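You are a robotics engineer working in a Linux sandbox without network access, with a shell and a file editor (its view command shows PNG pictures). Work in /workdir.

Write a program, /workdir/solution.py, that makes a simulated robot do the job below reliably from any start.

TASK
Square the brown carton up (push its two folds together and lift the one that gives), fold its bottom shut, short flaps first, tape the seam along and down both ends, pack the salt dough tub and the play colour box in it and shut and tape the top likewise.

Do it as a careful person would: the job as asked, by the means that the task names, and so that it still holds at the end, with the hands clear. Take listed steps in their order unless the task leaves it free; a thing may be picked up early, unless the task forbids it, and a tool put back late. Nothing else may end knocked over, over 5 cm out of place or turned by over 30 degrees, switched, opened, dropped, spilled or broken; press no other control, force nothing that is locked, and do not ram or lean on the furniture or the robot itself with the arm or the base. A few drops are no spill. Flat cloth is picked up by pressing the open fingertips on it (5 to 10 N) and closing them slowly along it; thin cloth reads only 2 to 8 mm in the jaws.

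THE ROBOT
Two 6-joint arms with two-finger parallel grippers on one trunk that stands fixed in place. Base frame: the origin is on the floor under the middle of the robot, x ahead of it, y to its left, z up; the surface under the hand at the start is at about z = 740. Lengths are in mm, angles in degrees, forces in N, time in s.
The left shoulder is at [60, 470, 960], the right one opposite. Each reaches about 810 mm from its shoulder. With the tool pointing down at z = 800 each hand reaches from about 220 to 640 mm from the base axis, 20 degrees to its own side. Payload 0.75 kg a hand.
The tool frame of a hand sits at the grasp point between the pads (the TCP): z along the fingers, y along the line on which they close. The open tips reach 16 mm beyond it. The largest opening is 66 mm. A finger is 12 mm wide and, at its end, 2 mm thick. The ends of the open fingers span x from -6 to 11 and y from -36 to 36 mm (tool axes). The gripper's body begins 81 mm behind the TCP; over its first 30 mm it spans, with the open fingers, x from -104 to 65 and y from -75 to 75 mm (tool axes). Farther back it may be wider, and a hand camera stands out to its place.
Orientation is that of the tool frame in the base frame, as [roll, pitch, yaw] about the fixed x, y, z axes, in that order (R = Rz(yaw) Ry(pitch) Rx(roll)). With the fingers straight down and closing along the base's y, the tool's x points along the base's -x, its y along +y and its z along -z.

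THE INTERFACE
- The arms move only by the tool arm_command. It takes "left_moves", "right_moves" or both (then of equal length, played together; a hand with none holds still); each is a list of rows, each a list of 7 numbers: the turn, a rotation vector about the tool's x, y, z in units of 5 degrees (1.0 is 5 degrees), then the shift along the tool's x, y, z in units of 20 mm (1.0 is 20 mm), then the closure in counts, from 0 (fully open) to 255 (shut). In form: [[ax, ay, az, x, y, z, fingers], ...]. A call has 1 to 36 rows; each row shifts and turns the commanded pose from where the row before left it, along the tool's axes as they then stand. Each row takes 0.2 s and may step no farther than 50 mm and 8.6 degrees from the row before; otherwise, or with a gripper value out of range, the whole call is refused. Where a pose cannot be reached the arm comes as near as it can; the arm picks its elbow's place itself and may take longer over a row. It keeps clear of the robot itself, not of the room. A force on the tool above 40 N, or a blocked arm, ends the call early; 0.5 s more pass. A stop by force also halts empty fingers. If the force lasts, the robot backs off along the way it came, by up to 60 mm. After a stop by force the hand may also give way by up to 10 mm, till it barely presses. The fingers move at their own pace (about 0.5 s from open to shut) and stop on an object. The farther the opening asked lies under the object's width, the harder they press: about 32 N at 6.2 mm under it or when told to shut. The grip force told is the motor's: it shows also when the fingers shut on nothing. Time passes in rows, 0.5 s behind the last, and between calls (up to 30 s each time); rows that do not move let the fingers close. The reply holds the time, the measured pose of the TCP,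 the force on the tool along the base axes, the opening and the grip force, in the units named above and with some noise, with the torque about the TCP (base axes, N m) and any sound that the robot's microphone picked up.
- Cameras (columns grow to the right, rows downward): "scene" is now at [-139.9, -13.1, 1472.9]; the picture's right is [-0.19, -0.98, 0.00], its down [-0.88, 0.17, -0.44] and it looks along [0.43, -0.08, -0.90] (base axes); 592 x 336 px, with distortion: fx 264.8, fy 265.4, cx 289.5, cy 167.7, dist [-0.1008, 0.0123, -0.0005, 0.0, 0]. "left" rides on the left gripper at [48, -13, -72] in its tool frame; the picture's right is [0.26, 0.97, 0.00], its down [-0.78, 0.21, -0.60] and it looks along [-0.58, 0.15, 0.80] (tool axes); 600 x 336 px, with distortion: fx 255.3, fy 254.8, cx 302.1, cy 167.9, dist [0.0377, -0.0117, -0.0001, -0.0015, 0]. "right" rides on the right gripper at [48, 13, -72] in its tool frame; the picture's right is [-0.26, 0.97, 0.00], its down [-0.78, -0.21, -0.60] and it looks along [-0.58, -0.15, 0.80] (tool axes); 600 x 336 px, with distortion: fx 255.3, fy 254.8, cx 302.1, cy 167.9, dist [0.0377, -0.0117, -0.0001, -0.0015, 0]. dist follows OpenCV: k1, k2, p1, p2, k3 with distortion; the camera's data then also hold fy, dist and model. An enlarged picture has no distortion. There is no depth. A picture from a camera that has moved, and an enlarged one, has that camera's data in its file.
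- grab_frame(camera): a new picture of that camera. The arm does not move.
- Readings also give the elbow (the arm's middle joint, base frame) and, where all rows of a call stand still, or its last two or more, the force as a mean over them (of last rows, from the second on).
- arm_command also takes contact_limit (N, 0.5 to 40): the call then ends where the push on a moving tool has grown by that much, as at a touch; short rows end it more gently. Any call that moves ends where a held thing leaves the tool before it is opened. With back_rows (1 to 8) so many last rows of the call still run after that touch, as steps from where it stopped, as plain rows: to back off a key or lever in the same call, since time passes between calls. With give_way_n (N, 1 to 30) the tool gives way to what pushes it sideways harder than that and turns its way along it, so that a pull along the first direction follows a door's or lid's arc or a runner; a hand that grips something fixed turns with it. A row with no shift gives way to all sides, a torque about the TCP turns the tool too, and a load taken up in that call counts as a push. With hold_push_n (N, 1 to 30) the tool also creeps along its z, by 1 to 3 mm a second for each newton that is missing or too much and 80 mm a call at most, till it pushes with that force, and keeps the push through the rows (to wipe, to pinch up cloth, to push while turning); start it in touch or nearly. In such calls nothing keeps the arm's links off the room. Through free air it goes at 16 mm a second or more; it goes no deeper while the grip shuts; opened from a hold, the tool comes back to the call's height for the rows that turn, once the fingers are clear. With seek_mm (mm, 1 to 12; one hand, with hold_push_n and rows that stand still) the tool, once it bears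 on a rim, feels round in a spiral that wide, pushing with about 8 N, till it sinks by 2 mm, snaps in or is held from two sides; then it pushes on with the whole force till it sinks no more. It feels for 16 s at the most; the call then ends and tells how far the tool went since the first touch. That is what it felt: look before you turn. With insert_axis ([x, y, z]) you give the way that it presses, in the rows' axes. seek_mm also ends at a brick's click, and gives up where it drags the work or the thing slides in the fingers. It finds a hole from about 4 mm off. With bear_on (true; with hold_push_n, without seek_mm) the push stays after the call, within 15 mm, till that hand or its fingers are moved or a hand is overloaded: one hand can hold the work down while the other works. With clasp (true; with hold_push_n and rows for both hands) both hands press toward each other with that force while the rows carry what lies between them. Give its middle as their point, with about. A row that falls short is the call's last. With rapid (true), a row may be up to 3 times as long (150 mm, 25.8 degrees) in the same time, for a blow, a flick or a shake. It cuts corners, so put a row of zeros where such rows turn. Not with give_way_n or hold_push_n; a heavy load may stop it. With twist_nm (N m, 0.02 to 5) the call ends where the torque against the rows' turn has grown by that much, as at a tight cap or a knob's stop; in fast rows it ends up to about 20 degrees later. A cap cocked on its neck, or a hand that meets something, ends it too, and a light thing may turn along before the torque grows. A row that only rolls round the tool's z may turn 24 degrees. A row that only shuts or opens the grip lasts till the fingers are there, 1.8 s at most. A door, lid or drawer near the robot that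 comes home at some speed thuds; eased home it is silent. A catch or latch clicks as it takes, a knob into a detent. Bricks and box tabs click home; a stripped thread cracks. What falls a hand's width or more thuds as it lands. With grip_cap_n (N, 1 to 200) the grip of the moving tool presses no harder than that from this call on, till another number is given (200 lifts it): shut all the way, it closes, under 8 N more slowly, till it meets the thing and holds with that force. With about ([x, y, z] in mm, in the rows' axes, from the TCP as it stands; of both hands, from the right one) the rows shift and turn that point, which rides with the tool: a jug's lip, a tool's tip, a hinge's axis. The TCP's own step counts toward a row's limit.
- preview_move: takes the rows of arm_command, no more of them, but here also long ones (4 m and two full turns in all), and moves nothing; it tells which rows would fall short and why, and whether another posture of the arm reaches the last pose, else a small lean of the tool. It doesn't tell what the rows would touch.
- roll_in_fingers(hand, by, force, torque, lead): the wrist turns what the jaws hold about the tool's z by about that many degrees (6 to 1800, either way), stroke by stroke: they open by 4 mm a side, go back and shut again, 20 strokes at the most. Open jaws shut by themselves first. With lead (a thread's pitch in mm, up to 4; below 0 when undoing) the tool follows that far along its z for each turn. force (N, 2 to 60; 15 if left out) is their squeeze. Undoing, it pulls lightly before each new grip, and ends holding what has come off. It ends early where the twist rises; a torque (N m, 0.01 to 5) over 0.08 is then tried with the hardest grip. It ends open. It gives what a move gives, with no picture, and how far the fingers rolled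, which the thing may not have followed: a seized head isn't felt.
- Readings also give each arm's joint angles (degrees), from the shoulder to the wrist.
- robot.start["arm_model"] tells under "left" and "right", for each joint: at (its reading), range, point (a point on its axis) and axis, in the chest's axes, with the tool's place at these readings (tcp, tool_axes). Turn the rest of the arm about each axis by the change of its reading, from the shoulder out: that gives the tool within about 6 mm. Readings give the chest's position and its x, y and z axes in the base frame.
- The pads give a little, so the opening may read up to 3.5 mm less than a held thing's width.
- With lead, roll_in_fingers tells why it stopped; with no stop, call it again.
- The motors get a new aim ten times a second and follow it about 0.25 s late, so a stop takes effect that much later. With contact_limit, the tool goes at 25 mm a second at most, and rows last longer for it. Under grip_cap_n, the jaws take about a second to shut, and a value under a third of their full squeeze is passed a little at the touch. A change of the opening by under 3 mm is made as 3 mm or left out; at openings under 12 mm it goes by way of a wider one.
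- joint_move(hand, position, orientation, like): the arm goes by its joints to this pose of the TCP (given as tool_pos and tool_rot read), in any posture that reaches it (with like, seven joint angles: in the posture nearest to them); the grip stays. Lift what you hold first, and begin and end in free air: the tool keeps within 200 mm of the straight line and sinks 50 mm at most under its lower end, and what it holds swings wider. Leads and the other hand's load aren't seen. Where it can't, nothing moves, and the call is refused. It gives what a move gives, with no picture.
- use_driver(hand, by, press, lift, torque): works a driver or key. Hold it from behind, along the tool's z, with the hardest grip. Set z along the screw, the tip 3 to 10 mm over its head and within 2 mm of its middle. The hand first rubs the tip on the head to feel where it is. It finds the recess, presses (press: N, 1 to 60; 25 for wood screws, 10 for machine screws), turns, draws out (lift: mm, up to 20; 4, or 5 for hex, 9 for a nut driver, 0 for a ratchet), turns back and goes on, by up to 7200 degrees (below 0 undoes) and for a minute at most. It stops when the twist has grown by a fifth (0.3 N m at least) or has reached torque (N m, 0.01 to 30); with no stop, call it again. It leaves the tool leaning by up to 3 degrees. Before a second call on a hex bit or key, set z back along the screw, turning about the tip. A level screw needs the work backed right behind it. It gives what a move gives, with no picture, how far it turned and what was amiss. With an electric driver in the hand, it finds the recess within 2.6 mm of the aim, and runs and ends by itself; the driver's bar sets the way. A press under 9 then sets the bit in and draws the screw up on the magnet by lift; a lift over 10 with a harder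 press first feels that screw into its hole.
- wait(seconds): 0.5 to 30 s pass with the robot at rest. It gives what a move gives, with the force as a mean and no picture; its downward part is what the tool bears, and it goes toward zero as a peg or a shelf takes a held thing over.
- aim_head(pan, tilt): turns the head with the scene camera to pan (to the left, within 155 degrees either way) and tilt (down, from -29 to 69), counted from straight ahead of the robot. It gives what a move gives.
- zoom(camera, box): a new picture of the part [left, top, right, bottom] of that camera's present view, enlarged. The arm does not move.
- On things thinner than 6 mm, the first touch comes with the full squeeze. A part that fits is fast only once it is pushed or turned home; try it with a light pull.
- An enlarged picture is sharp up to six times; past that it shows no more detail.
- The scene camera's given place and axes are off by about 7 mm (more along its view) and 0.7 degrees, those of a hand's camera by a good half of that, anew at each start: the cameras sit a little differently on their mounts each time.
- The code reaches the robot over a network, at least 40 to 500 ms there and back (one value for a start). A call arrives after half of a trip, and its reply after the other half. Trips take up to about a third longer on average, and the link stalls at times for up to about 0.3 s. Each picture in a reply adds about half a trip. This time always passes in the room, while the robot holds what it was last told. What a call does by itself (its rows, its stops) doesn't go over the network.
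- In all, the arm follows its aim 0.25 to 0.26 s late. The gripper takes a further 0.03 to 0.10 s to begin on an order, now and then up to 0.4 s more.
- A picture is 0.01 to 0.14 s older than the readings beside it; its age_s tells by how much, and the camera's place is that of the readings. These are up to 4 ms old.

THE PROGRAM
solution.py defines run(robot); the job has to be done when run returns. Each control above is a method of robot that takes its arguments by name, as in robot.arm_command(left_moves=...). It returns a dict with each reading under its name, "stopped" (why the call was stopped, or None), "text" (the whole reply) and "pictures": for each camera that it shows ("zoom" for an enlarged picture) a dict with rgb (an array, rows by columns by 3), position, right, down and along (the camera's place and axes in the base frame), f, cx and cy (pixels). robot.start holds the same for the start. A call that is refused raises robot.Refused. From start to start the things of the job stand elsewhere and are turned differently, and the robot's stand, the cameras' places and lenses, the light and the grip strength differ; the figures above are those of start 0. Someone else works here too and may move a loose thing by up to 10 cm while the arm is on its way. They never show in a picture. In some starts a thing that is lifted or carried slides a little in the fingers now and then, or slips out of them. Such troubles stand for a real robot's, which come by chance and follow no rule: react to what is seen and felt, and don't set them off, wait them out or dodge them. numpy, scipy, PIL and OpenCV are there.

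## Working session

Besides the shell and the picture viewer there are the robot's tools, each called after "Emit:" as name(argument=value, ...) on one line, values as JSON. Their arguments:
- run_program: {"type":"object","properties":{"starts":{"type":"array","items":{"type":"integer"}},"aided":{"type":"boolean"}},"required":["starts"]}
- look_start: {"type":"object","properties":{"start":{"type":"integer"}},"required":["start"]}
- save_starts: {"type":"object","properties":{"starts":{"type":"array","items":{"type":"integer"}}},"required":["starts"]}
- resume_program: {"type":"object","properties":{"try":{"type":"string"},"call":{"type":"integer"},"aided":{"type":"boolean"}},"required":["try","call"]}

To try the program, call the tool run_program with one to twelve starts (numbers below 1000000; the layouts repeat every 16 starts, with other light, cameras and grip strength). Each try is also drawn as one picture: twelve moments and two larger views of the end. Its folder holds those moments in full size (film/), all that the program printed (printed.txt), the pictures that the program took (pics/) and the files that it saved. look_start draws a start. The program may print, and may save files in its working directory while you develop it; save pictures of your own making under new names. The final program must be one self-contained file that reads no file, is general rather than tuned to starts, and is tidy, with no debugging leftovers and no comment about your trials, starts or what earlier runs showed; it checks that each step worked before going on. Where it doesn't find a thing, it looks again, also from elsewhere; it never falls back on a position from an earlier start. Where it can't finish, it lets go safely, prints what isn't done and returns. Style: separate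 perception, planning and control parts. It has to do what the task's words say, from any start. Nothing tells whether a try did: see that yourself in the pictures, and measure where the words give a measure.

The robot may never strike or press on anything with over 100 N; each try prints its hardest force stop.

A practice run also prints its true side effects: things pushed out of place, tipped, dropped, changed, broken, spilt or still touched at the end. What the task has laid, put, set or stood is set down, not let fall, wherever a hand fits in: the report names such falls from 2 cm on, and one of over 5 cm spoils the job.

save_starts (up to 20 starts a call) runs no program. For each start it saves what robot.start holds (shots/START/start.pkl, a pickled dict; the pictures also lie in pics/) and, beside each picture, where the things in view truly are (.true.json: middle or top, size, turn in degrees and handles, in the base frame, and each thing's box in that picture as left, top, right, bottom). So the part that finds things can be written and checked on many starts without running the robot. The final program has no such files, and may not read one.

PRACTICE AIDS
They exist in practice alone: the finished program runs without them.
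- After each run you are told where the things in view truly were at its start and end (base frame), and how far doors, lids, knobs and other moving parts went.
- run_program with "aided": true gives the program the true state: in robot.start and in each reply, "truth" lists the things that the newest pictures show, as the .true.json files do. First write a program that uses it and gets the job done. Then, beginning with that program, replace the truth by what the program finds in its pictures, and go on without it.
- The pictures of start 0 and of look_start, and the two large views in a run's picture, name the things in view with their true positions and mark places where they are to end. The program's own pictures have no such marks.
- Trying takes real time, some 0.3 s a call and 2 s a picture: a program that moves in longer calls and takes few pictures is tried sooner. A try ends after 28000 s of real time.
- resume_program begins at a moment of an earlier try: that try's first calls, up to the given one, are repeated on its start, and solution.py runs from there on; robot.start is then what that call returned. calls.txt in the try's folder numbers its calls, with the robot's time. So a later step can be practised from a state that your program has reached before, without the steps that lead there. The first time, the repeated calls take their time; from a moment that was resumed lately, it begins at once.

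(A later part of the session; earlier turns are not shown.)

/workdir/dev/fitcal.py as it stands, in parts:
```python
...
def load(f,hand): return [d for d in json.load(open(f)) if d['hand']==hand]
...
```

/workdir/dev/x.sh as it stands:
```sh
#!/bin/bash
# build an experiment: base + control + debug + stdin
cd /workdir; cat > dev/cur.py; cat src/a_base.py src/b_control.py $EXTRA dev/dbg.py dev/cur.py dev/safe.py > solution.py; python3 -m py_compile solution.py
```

```bash
cd /workdir; ex(){ d=$(ls -d runs/${1}_* | head -1); echo "=== $d"; awk '/^def run\(robot\)/{f=1} /^_run=run/{f=0} f' $d/solution.py; }; for r in 045 051 054 060 062 070; do ex $r; done
```

```text
=== runs/045_start12
def run(robot):
    rig=Rig(robot); L,R=rig.left,rig.right; known(rig)
    look(rig,'s0'); C=true_frame()
    c=C(0,0,813.5)
    R.closure=OPEN
    rig.move({L:L.aim+vec(0,200,40),R:R.aim+vec(0,-20,60)})
    def tool(pitch):
        z=about_z(25)@X; Rg=frame(z,Z)
        if Rg[1,0]>0: Rg=frame(z,-Z)
        return C.R@about_y(pitch)@Rg
    g=at(C(-87,-15,885),tool(18)); z=g.R[:,2]
    rig.swing(R,g-z*60+90*Z)
    rig.move({R:g-z*50}); rig.settle(R)
    rig.move({R:g},step=10); show(rig,R,'in')
    rig.grip(R,SHUT); rig.grip(R,SHUT); show(rig,R,'grip')
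    g0=at(C(-87,-15,885),tool(0))
    edge=C(119,0,740)
    K=Pose(c,C.R@np.column_stack([Y,-Z,-X])); H=K.inverse()*g0
    path=[g0.turned(C.R@vec(0,a,0),edge)+vec(-np.interp(a,(0,20,50,90),(0,40,150,235)),-a*.9,3+a*.1) for a in (15,30,50,70,90)]
    rig.move({R:path},step=12,spin=4); look(rig,'e',c+40*Z,110)
    W=Pose((355,-70,859),about_z(125))
    rig.move({R:W*H+12*Z},step=12,spin=4); rig.settle(R); show(rig,R,'over'); look(rig,'f',W.p,110)
    rig.move({R:W*H},step=4); show(rig,R,'down'); look(rig,'g',W.p,110)
    rig.grip(R,150); rig.move({R:R.aim-R.aim.R[:,2]*80}); look(rig,'h',W.p,110)
    B=true_box(); log(B.p,B.R[:,0]); c=B.p+40*Z
    L.closure=R.closure=SHUT
    def pose(a,ang,r=50):
        s=1 if a is L else -1
        t=np.interp(ang,(0,90,135),(45,25,15))
        z=B.R@vec(-s*sind(t),0,-cosd(t))
        p=B(s*(100-r*sind(ang)+3.5*cosd(ang)),0,45+r*cosd(ang)+3.5*sind(ang))
        return at(p,frame(z,B.R[:,0]))
    for a in (L,R): log(inverse(a.hand,pose(a,0)),inverse(a.hand,pose(a,90)))
    rig.move({a:pose(a,-25)+90*Z for a in (L,R)}); rig.move({a:pose(a,-15) for a in (L,R)}); rig.settle(L,R); look(rig,'i',c,100)
    def fold(a0,a1):
        n=max(1,int(abs(a1-a0)/10)); rig.move({a:[pose(a,x) for x in np.linspace(a0,a1,n+1)[1:]] for a in (L,R)},step=10)
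    fold(-15,150); show(rig,L,'150'); show(rig,R,'150'); look(rig,'j',c,100)
    rig.call('wait',seconds=5)
    fold(150,60); rig.move({a:a.aim+80*Z for a in (L,R)}); look(rig,'k',c,100)

def run(robot):
    import traceback
    try: _run(robot)
    except Exception as e:
        tb=traceback.extract_tb(e.__traceback__)
        log('CRASH',repr(e)[:300],[(f.name,f.lineno) for f in tb if f.filename.endswith('solution.py')][1:])
=== runs/051_start12
def run(robot):
    rig=Rig(robot); L,R=rig.left,rig.right; known(rig)
    look(rig,'s0'); B=true_box(); c=B.p+40*Z
    L.closure=R.closure=SHUT
    def pose(a,ang,r=45,t=None):
        s=1 if a is L else -1
        if t is None: t=np.interp(ang,(0,90,125),(45,25,20))
        z=B.R@vec(-s*sind(t),0,-cosd(t))
        p=B(s*(100-r*sind(ang)-5*-cosd(ang)),0,45+r*cosd(ang)+3.5*sind(ang))
        return at(p,frame(z,B.R[:,0]))
    def force(a,ang,F):
        s=1 if a is L else -1
        a.push=B.R@vec(-s*cosd(ang),0,-sind(ang))*F
    rig.move({a:pose(a,60) for a in (L,R)})
    for a in (L,R): force(a,125,4)
    rig.move({a:[pose(a,x) for x in (90,110,125)] for a in (L,R)},step=10); look(rig,'a',c,100)
    for a in (L,R):
        force(a,150,8); rig.move({a:pose(a,150,38,3)},step=5,spin=4); show(rig,a,'150'); look(rig,'a',c,100)
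        force(a,125,4); rig.move({a:pose(a,125)},step=10)
    L.push=R.push=vec(0,0,0)
    rig.move({a:[pose(a,80),pose(a,80)+85*Z] for a in (L,R)}); look(rig,'a',c,100)
    B=true_box(); B=Pose(B.p,about_z(146)); a_,b_=B.R[:,0],B.R[:,1]
    def ori(a,out,along=0):
        s=-1 if a is L else 1
        z=unit(-Z-s*b_*np.tan(np.radians(out))-a_*np.tan(np.radians(along)))
        return frame(z,-b_)
    def pose(a,ang,r=56,out=None,along=None,da=0):
        if along is None: along=22 if a is L else 0
        s=-1 if a is L else 1; off=5.5
        p=B(da,s*(70-r*sind(ang)+off*cosd(ang)),49+r*cosd(ang)+off*sind(ang))
        return at(p,ori(a,np.interp(ang,(0,60),(5,27)) if out is None else out,along))
    rig.move({a:pose(a,-30)+45*Z for a in (L,R)}); rig.move({a:pose(a,-25) for a in (L,R)}); rig.settle(L,R)
    for x,r in ((-10,56),(5,56),(20,56),(35,54),(50,51),(62,48),(72,46)):
        for a in (L,R):
            s=-1 if a is L else 1
            a.push=B.R@vec(0,-s*cosd(x),-sind(x))*8*max(0,min(x,7+.38*x))/r
        rig.move({a:pose(a,x,r) for a in (L,R)},step=8)
        if x in (20,50,72): show(rig,L,x); show(rig,R,x); look(rig,f'x{x}',c,100)
    R.push=vec(0,0,-8); L.push=vec(0,0,-6)
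    rig.move({R:pose(R,90,44,45,0,-35),L:pose(L,86,46,0,30,35)},step=8,spin=4); show(rig,L,'90'); show(rig,R,'90'); look(rig,'d',c,100)
    for k in (1,2,3):
        L.closure=255-60*k; rig.move({L:L.aim+b_*23/3})
    show(rig,L,'open'); look(rig,'e',c,100)
    L.push=vec(0,0,-14); rig.move({L:at(B(35,0,54),L.aim.R)}); show(rig,L,'hold')
    R.push=vec(0,0,0); rig.move({R:R.aim+40*Z+b_*30}); look(rig,'f',c,100); show(rig,L,'hold')

def run(robot):
    import traceback
    try: _run(robot)
    except Exception as e:
        tb=traceback.extract_tb(e.__traceback__)
        log('CRASH',repr(e)[:300],[(f.name,f.lineno) for f in tb if f.filename.endswith('solution.py')][1:])
=== runs/054_start12
def run(robot):
    rig=Rig(robot); L,R=rig.left,rig.right; L.push=vec(0,0,-14); known(rig)
    look(rig,'s0'); B=true_box(); c=B.p+40*Z; G=true_gun(); G0=TRUTH['red tape gun']['yaw']; tau=np.degrees(np.arctan2(B.R[1,0],B.R[0,0])); log(B.p,tau)
    Rg=G.R@about_z(168)@DOWN; p=G(-50,-18,0)
    rig.move({R:R.aim+vec(0,-120,60)})
    T=at(p+170*Z,Rg); rig.move({R:Pose(T.p,about_z(70)@DOWN)}); rig.move({R:T},spin=8); log(R.q)
    rig.grip(R,70)
    rig.move({R:at(p,Rg)}); rig.settle(R); show(rig,R,'at')
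    rig.grip(R,SHUT); rig.grip(R,SHUT); show(rig,R,'gripped')
    piv=G(153,-18,-29)
    R.push=vec(0,0,2.5)
    rig.move({R:[at(piv+G.R@turn([0,a,0])@vec(-203,0,29),Rg) for a in (20,40,55)]},step=20)
    R.push=vec(0,0,4.5)
    rig.move({R:R.aim+70*Z}); look(rig,'up',G(50,0,150),110); gunlog(R)
    T=R.aim(TIP); goal=vec(400,-300,1050)
    total=tau-258-G0; log(R.q,total)
    rig.move({R:[at(T+(goal-T)*s,about_z(total*s)@Rg) for s in np.linspace(0,1,12)[1:]]},spin=8); log(R.q)
    look(rig,'yaw',goal-100*Z,110); G=gunlog(R); H=G.inverse()*R.pose
    rig.move({R:gun_pose(B(-170,0,40),0,tau)*H},spin=5); log(R.q)
    look(rig,'v',B(-130,0,60),100); G=gunlog(R); H=G.inverse()*R.pose
    rig.move({R:gun_pose(B(-135,0,-5),0,tau)*H},spin=5); rig.settle(R); log(R.q)
    look(rig,'w',B(-130,0,60),100); G=gunlog(R); log(B.inverse()(G(ROLLER)))

def run(robot):
    import traceback
    try: _run(robot)
    except Exception as e:
        tb=traceback.extract_tb(e.__traceback__)
        log('CRASH',repr(e)[:300],[(f.name,f.lineno) for f in tb if f.filename.endswith('solution.py')][1:])
=== runs/060_start12
def run(robot):
    rig=Rig(robot); L,R=rig.left,rig.right; L.push=vec(0,0,-14); R.push=vec(0,0,4.5); known(rig)
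    look(rig,'s0'); B=Pose((344.5,-92.5,859),about_z(138)); tau=138; a_=B.R[:,0]
    G=true_gun(R); H=[G.inverse()*R.pose]
    def go(a,z,lean,F=0,n=(0,0),name=None,step=6,b=0,wait=0,at_=(-70,0,60)):
        R.push=vec(0,0,4.5)+B.R@vec(n[0],0,n[1])*F
        rig.move({R:gun_pose(B(a,b,z),lean,tau)*H[0]},step=step,spin=4)
        if wait: rig.call('wait',seconds=wait)
        if name:
            look(rig,name,B(at_),80); G=true_gun(R); log(name,'roller',B.inverse()(G(ROLLER)),'lean',round(np.degrees(np.arcsin(-G.R[:,0]@a_))),'F',B.R.T@R.force,R.q)
    L.push=vec(0,0,0); rig.move({L:L.aim+70*Z}); L.closure=OPEN; look(rig,'l0',B(0,0,60),80)
    B=true_box(); log(B.p,B.R[:,0]); a_=B.R[:,0]; RL=frame(-Z*cosd(30)-a_*sind(30),-B.R[:,1])
    rig.move({L:at(B(45,0,110),RL)}); rig.settle(L)
    for z,F in ((88,1),(75,7),(62,13),(54,20)):
        L.push=vec(0,0,-F); rig.move({L:at(B(45,0,z),RL)},step=6)
    show(rig,L,'hold'); look(rig,'l1',B(0,0,60),80); log(true_box().p)

def run(robot):
    import traceback
    try: _run(robot)
    except Exception as e:
        tb=traceback.extract_tb(e.__traceback__)
        log('CRASH',repr(e)[:300],[(f.name,f.lineno) for f in tb if f.filename.endswith('solution.py')][1:])
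=== runs/062_start12
def run(robot):
    rig=Rig(robot); L,R=rig.left,rig.right; L.push=vec(0,0,-20); R.push=vec(0,0,4.5); known(rig)
    look(rig,'s0'); B=Pose((341.3,-94.5,859),about_z(140)); tau=140; a_=B.R[:,0]
    G=true_gun(R); H=[G.inverse()*R.pose]
    def go(a,z,lean,F=0,n=(0,0),name=None,step=6,b=0,wait=0,at_=(-70,0,60)):
        R.push=vec(0,0,4.5)+B.R@vec(n[0],0,n[1])*F
        rig.move({R:gun_pose(B(a,b,z),lean,tau)*H[0]},step=step,spin=4)
        if wait: rig.call('wait',seconds=wait)
        if name:
            look(rig,name,B(at_),80); G=true_gun(R); log(name,'roller',B.inverse()(G(ROLLER)),'lean',round(np.degrees(np.arcsin(-G.R[:,0]@a_))),'F',B.R.T@R.force,R.q)
    def st(*a,**k):
        go(*a,b=5,**k); log(a[:4],B.inverse()(R.pose(H[0].inverse()(ROLLER))),B.R.T@R.force)
    st(-130,-5,-35)
    st(-115.5,-5,-35,12,(1,0))
    for z in (10,25,40): st(-115.5,z,-35,12,(1,0))
    st(-115,52,-25,12,(1,0))
    st(-112,60,-10,12,(.7,-.7)); st(-103,64,5,14,(0,-1))
    for a in (-85,-65,-45,-25): st(a,64,10,14,(0,-1))
    look(rig,'c',B(-70,0,60),80)
    L.push=vec(0,0,0); rig.move({L:L.aim+60*Z+a_*30}); rig.move({L:L.aim+vec(0,150,0)}); 
    for a in (-5,15,35): st(a,64,25,14,(0,-1))
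    look(rig,'d',B(0,0,60),80)
    for a in (55,75,95): st(a,64,25,14,(0,-1))
    look(rig,'e',B(0,0,60),80)
    for a in (125,155): st(a,70,25,0,(0,-1))
    look(rig,'f',B(50,0,60),80)
    for l in (10,-5,-20,-35): st(155,70,l,0,(0,-1))
    look(rig,'g',B(50,0,60),80)
    st(160,120,-35); look(rig,'h',B(50,0,60),80)

def run(robot):
    import traceback
    try: _run(robot)
    except Exception as e:
        tb=traceback.extract_tb(e.__traceback__)
        log('CRASH',repr(e)[:300],[(f.name,f.lineno) for f in tb if f.filename.endswith('solution.py')][1:])
=== runs/070_start12
def run(robot):
    rig=Rig(robot); L,R=rig.left,rig.right; R.push=vec(0,0,-3); L.push=vec(0,0,-22); known(rig)
    look(rig,'s0'); B=Pose((342,-91,859),about_z(139.5)); tau=139.5; a_=B.R[:,0]
    G=true_gun(R); H=[G.inverse()*R.pose]
    def st(a,z,lean,fa=0,fz=0,b=0,step=6):
        R.push=vec(0,0,4.5)+B.R@vec(fa,0,fz)
        rig.move({R:gun_pose(B(a,b,z),lean,tau)*H[0]},step=step,spin=4)
        log(vec(a,z,lean,fa,fz),B.inverse()(R.pose(H[0].inverse()(ROLLER))),B.R.T@R.force,R.opening)
        return 'snap' in rig.reply['text']
    def gl(n='t',p=(100,0,50),w=55): 
        look(rig,n,B(p),w); G=true_gun(R); Lg=G.inverse()*R.pose; log('     roller',B.inverse()(G(ROLLER)),'toolz',Lg.R[:,2]*100,'lean',round(np.degrees(np.arcsin(-G.R[:,0]@a_))),'box',B.inverse()(true_box().p))
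    st(92,66,58,2,-2); gl(); st(108,68,58,2,0); gl();  st(110,58,58,0,0); gl('g'); st(108,58,60,-4,0); gl(); st(104,58,60,-7,0); gl('h')
    for z in (50,40,25,10): st(102,z,60,-7,-3); gl(f'z{z}')
    st(115,10,60); st(135,10,55); st(165,10,50); gl('d'); st(165,90,30)
    rig.move({R:R.aim+vec(50,-150,50)},step=15); look(rig,'e',B(100,0,50),55)

def run(robot):
    import traceback
    try: _run(robot)
    except Exception as e:
        tb=traceback.extract_tb(e.__traceback__)
        log('CRASH',repr(e)[:300],[(f.name,f.lineno) for f in tb if f.filename.endswith('solution.py')][1:])
```

```bash
cd /workdir; cat dev/plan1.py; echo ------; cat dev/plan2.py; echo; cat dev/tape_head.py
```

```text
import sys; exec(open('/workdir/dev/chk.py').read())
edge,leaf,wx,wy,tau=map(float,sys.argv[1:6]); env=room(edge,leaf)
def sp(B,e,ang,r,b): return B(e*(100-r*sind(ang)+4*cosd(ang)),b,45+r*cosd(ang)+4*sind(ang))
def lp(B,s,ang,r,a): return B(a,s*(70-r*sind(ang)+4*cosd(ang)),49+r*cosd(ang)+4*sind(ang))
for name,zc in (('bottom',859),('top',791)):
    B=Pose((wx,wy,zc),about_z(tau)); F=lambda **k:[flap_body(B,w,a) for w,a in k.items()]; sl=0 if zc>800 else -45
    print(name)
    for ang,t in ((-20,42),(95,28)):
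        report(f'short{ang}',env,at(sp(B,1,ang,28,-18),lean(B,t,0,-X)),at(sp(B,-1,ang,28,-18),lean(B,-t,8,X)),flaps=F(lp=sl,lm=sl))
    hold=at(sp(B,1,100,25,-20),lean(B,30,0,-X))
    report('over',env,hold,at(sp(B,-1,150,38,-15),lean(B,-3,10,X)),flaps=F(lp=sl,lm=sl))
    for ang,t in ((sl-20,20),(30,20),(90,27)):
        report(f'longR{ang}',env,hold,at(lp(B,1,ang,50,-10),lean(B,-10,t,Y)),flaps=F(lm=sl))
    hr=at(B(-45,35,53),lean(B,-25,25,Y))
    for ang in (sl-25,0,45,90):
        report(f'longL{ang}',env,at(lp(B,-1,ang,36,20),lean(B,30,0,-Y),(0,33,16)),hr,oL=66)
    hl=at(B(20,0,53),lean(B,30,0,-Y))
    for beta in (25,50):
        for a,z,l,Lp in ((-135,-5,-25,hl),(-100,62,-10,hl),(0,62,20,None),(90,62,60,at(B(-20,0,53),lean(B,10,-35,X))),(110,-5,68,at(B(-20,0,53),lean(B,10,-35,X)))):
            G=gun_at(B,a,z,l); report(f'tape{beta} {a}',env,Lp,G*in_hand(beta),G,oL=66)
    for t in (45,):
        report(f'clasp{t}',env,at(B(103.5,0,0),lean(B,t,0,Y*(1 if zc>800 else -1))),at(B(-103.5,0,0),lean(B,-t,0,-Y*(1 if zc>800 else -1))),oL=66,oR=66)
------
import sys; exec(open('/workdir/dev/chk.py').read())
def sp(B,e,ang,r,b): return B(e*(100-r*sind(ang)+4*cosd(ang)),b,45+r*cosd(ang)+4*sind(ang))
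def lp(B,s,ang,r,a): return B(a,s*(70-r*sind(ang)+4*cosd(ang)),49+r*cosd(ang)+4*sind(ang))
def ev(edge,leaf,wx,wy,tau):
    env=room(edge,leaf); B=Pose((wx,wy,859),about_z(tau)); T=B-68*Z; o={}
    o['pinch']=reach('right',at(B(-15,-70,87),lean(B,-22,0,Y)))
    o['short']=reach('right',at(sp(B,-1,-20,28,-18)+70*Z,lean(B,-35,12,X)))
    o['longL']=reach('left',at(lp(B,-1,0,36,20)+50*Z,lean(B,30,0,-Y),(0,33,16)))
    o['w2_35']=max(reach('right',gun_at(b,100,20,66)*in_hand(35)) for b in (B,T))
    o['w2_50']=max(reach('right',gun_at(b,100,20,66)*in_hand(50)) for b in (B,T))
    u=vec(cosd(95),sind(95),0); RL=frame(-Z*cosd(42)-u*sind(42),-np.cross(Z,u)); L2=at(B(-25,-5,52),RL)
    o['hold2']=reach('left',L2+30*Z)
    o['clasp']=reach('right',at(B(-103.5,0,30),lean(B,-45,0,Y)))
    c={}
    c['leaf']=gap(Body('g',gun_at(T,-130,-5,-18),GUN),env[1])[0]
    c['platG']=gap(Body('g',gun_at(T,116,-5,55),GUN),env[0])[0]
    c['platH']=gap(Body('r',gun_at(T,100,20,66)*in_hand(50),parts('right',22)),env[0])[0]
    c['gunL']=gap(Body('g',gun_at(B,92,62,58),GUN),Body('l',L2,parts('left',0)))[0]
    c['edge']=B(95,0,0)[0]-edge
    return min(min(598-v for v in o.values()),min(c.values())),o,c
for edge,leaf in ((180,503),(230,553),(280,603)):
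    res=[(ev(edge,leaf,wx,wy,tau),wx,wy,tau) for tau in (115,125,135,145,155) for wx in edge+np.array([90,110,130,150,170]) for wy in (-160,-135,-110,-85,-60)]
    res.sort(key=lambda r:-r[0][0])
    for (m,o,c),wx,wy,tau in res[:4]: print(edge,wx,wy,tau,round(m),{k:round(v) for k,v in o.items()},{k:round(v) for k,v in c.items()})

def run(robot):
    rig=Rig(robot); L,R=rig.left,rig.right; L.push=vec(0,0,-20); R.push=vec(0,0,4.5); known(rig)
    look(rig,'s0'); B=Pose((341.3,-94.5,859),about_z(140)); tau=140; a_=B.R[:,0]
    G=true_gun(R); H=[G.inverse()*R.pose]
    def go(a,z,lean,F=0,n=(0,0),name=None,step=6,b=0,wait=0,at_=(-70,0,60)):
        R.push=vec(0,0,4.5)+B.R@vec(n[0],0,n[1])*F
        rig.move({R:gun_pose(B(a,b,z),lean,tau)*H[0]},step=step,spin=4)
        if wait: rig.call('wait',seconds=wait)
        if name:
            look(rig,name,B(at_),80); G=true_gun(R); log(name,'roller',B.inverse()(G(ROLLER)),'lean',round(np.degrees(np.arcsin(-G.R[:,0]@a_))),'F',B.R.T@R.force,R.q)
    def st(a,z,lean,fa=0,fz=0,b=5,step=6):
        R.push=vec(0,0,4.5)+B.R@vec(fa,0,fz)
        rig.move({R:gun_pose(B(a,b,z),lean,tau)*H[0]},step=step,spin=4)
        log((a,z,lean,fa,fz),B.inverse()(R.pose(H[0].inverse()(ROLLER))),B.R.T@R.force,R.opening)
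```

```bash
cd /workdir; python3 - <<'E'
import json,glob
for s in range(16):
    T={}
    for f in sorted(glob.glob(f'shots/{s}/pics/*.true.json')):
        for t in json.load(open(f))['things']: T[t['name']]=t
    o=[]
    for n,t in T.items():
        if n.startswith('brown carton ') or 'centre' not in t: continue
        o.append(f"{n.split()[-1][:6]}({t['centre'][0]:.0f},{t['centre'][1]:.0f},{t.get('yaw',0):.0f})")
    print(s,' '.join(sorted(o)))
names={}
for s in range(16):
    for f in sorted(glob.glob(f'shots/{s}/pics/*.true.json')):
        for t in json.load(open(f))['things']:
            if not t['name'].startswith('brown carton '): names[t['name']]=(t.get('size'),t.get('foot_top_z'))
print(names)
E
cat dev/test_cal.py; ls dev
```

```text
0 box(466,128,-179) cap(423,350,90) carton(472,-96,-92) die(328,350,90) gun(436,-430,5) piston(528,345,90) tub(300,72,142)
1 box(486,142,160) cap(373,300,90) carton(351,-128,-100) die(278,300,90) leafle(599,-149,-92) piston(478,295,90) tub(336,49,167)
2 block(493,745,-90) box(578,174,20) die(388,490,90) dish(378,740,90) lever(506,825,-86) pin(493,745,90) stand(536,615,-90) tub(374,152,-129)
3 block(443,695,-90) box(479,200,19) die(338,440,90) dish(328,690,90) lever(456,775,-86) pin(443,695,90) stand(485,565,-90) tub(433,96,100)
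4 box(372,217,-7) cap(373,450,90) carton(405,51,-97) die(278,450,90) leafle(625,-40,-101) piston(478,445,90) tub(414,315,116)
5 box(523,153,-84) cap(423,300,90) carton(506,-174,-85) die(328,300,90) gun(487,-513,-3) piston(528,295,90) tub(336,-3,124)
6 box(430,217,10) cap(473,350,90) carton(364,16,-81) die(378,350,90) die(388,440,90) piston(578,345,90) tub(613,196,31)
7 box(471,241,-55) die(378,450,90) gun(527,-363,17) leafle(729,11,-78) tub(358,201,104)
8 box(493,262,35) cap(473,350,90) carton(482,-61,-67) die(378,350,90) die(388,440,90) gun(517,-432,-4) tub(392,213,165)
9 box(456,36,-143) cap(373,250,90) die(278,250,90) die(288,340,90) knob(383,340,90) leafle(645,-233,-90) piston(478,245,90) tub(347,111,157)
10 barrel(488,485,90) box(461,174,99) cap(373,400,90) carton(365,-69,-111) die(278,400,90) piston(478,395,90) tub(327,167,158)
11 box(519,-40,-175) cap(423,250,90) carton(403,-195,-90) die(328,250,90) gun(442,-571,10) piston(528,245,90) tub(414,79,88)
12 box(466,296,-91) cap(423,450,90) carton(403,5,-90) die(328,450,90) gun(442,-371,10) piston(528,445,90) tub(442,196,13)
13 block(443,645,-90) box(523,30,80) dish(328,640,90) lever(456,725,-86) pin(443,645,90) stand(486,515,-90) tub(321,33,117)
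14 box(340,219,-21) cap(423,350,90) die(328,350,90) die(338,440,90) gun(469,-436,-1) piston(528,345,90) tub(338,45,-177)
15 box(373,150,-126) cap(473,350,90) die(378,350,90) die(388,440,90) gun(473,-427,20) piston(578,345,90) tub(492,74,126)
{'brown carton': ([200.0, 96.0, 4.0], [740.0, 743.0]), 'salt dough tub': ([56.0, 56.0, 63.0], [740.0, 803.0]), 'play colour box': ([95.0, 45.0, 50.0], [740.0, 790.0]), 'noodle die': ([43.0, 43.0, 15.0], [740.0, 755.0]), 'pin cap': ([22.0, 22.0, 18.0], [740.0, 758.0]), 'press piston': ([35.0, 35.0, 75.0], [740.0, 815.0]), 'red tape gun': ([307.0, 125.0, 58.0], [740.0, 798.0]), 'carton leaflet': ([420.0, 193.0, 265.0], [740.0, 1005.0]), 'catch dish': ([54.0, 54.0, 22.0], [740.0, 762.0]), 'pivot pin': ([22.0, 22.0, 70.0], [745.0, 815.0]), 'pin block': ([44.0, 44.0, 45.0], [740.0, 785.0]), 'press lever': ([16.0, 168.0, 33.0], [740.0, 773.0]), 'press stand': ([110.0, 215.0, 194.0], [740.0, 934.0]), 'star die': ([43.0, 43.0, 15.0], [740.0, 755.0]), 'lever knob': ([34.0, 34.0, 34.0], [740.0, 774.0]), 'press barrel': ([54.0, 54.0, 70.0], [740.0, 810.0])}
exec(open('src/a_base.py').read()); exec(open('src/c_calibration.py').read())
import pickle,sys,time
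np.set_printoptions(precision=2,suppress=True,linewidth=200)
TRUE={'12':dict(left=vec(.27,-.25,.12,-1.42,-.12,-.17),right=vec(-1.76,-.44,.63,4.53,.36,-1.1)),'9':dict(left=vec(.93,.27,-.5,-1,1.6,.8),right=vec(-1.1,.1,-.2,1.4,1.45,-4.7))}
work=[vec(80,31,112,-110,56,61),vec(39,25,76,21,63,-58),vec(50,45,70,0,65,0),vec(26,28,107,78,63,80),vec(20,36,93,56,76,53)]
for d in sys.argv[1:]:
    out=pickle.load(open(d+'/views.pkl','rb')); shots=[]
    for name,rd,pic,truth in out[1:]:
        shots.append((name,View(pic),None if rd is None else inverse(name,Pose(rd[0],rd[1]),rd[2])))
    t=time.time(); c=Calibration(); n=c.fit(shots); print(d,n,'%.1fs'%(time.time()-t))
    T=TRUE.get(str(int(d.split('start')[1].strip('/'))%16))
    for i,h in enumerate(HANDS):
        print(h,c.values[12*i:12*i+6],c.values[12*i+6:12*i+12])
        if T:
            m=vec(-1,1,1,-1,1,-1) if h=='left' else 1
            print('   err',c.joints(h)-T[h],*[(forward(h,q*m+c.joints(h))[0](TIP)-forward(h,q*m+T[h])[0](TIP)).round(1) for q in work])
    print('scene',c.values[24:])
base0.py
calib_run.py
chk.py
clasp.py
ctl0.py
cur.py
dbg.py
fit2.py
fit3.py
fitcal.py
fitk.py
kin.py
last.sh
lay.py
mont.py
pick_views.py
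plan1.py
plan2.py
rect.py
safe.py
tape2.py
tape_head.py
test_cal.py
test_cal2.py
test_cal3.py
views_run.py
x.sh
```

```bash
cd /workdir; EXTRA= dev/x.sh < dev/views_run.py
```

```text
(no output)
```

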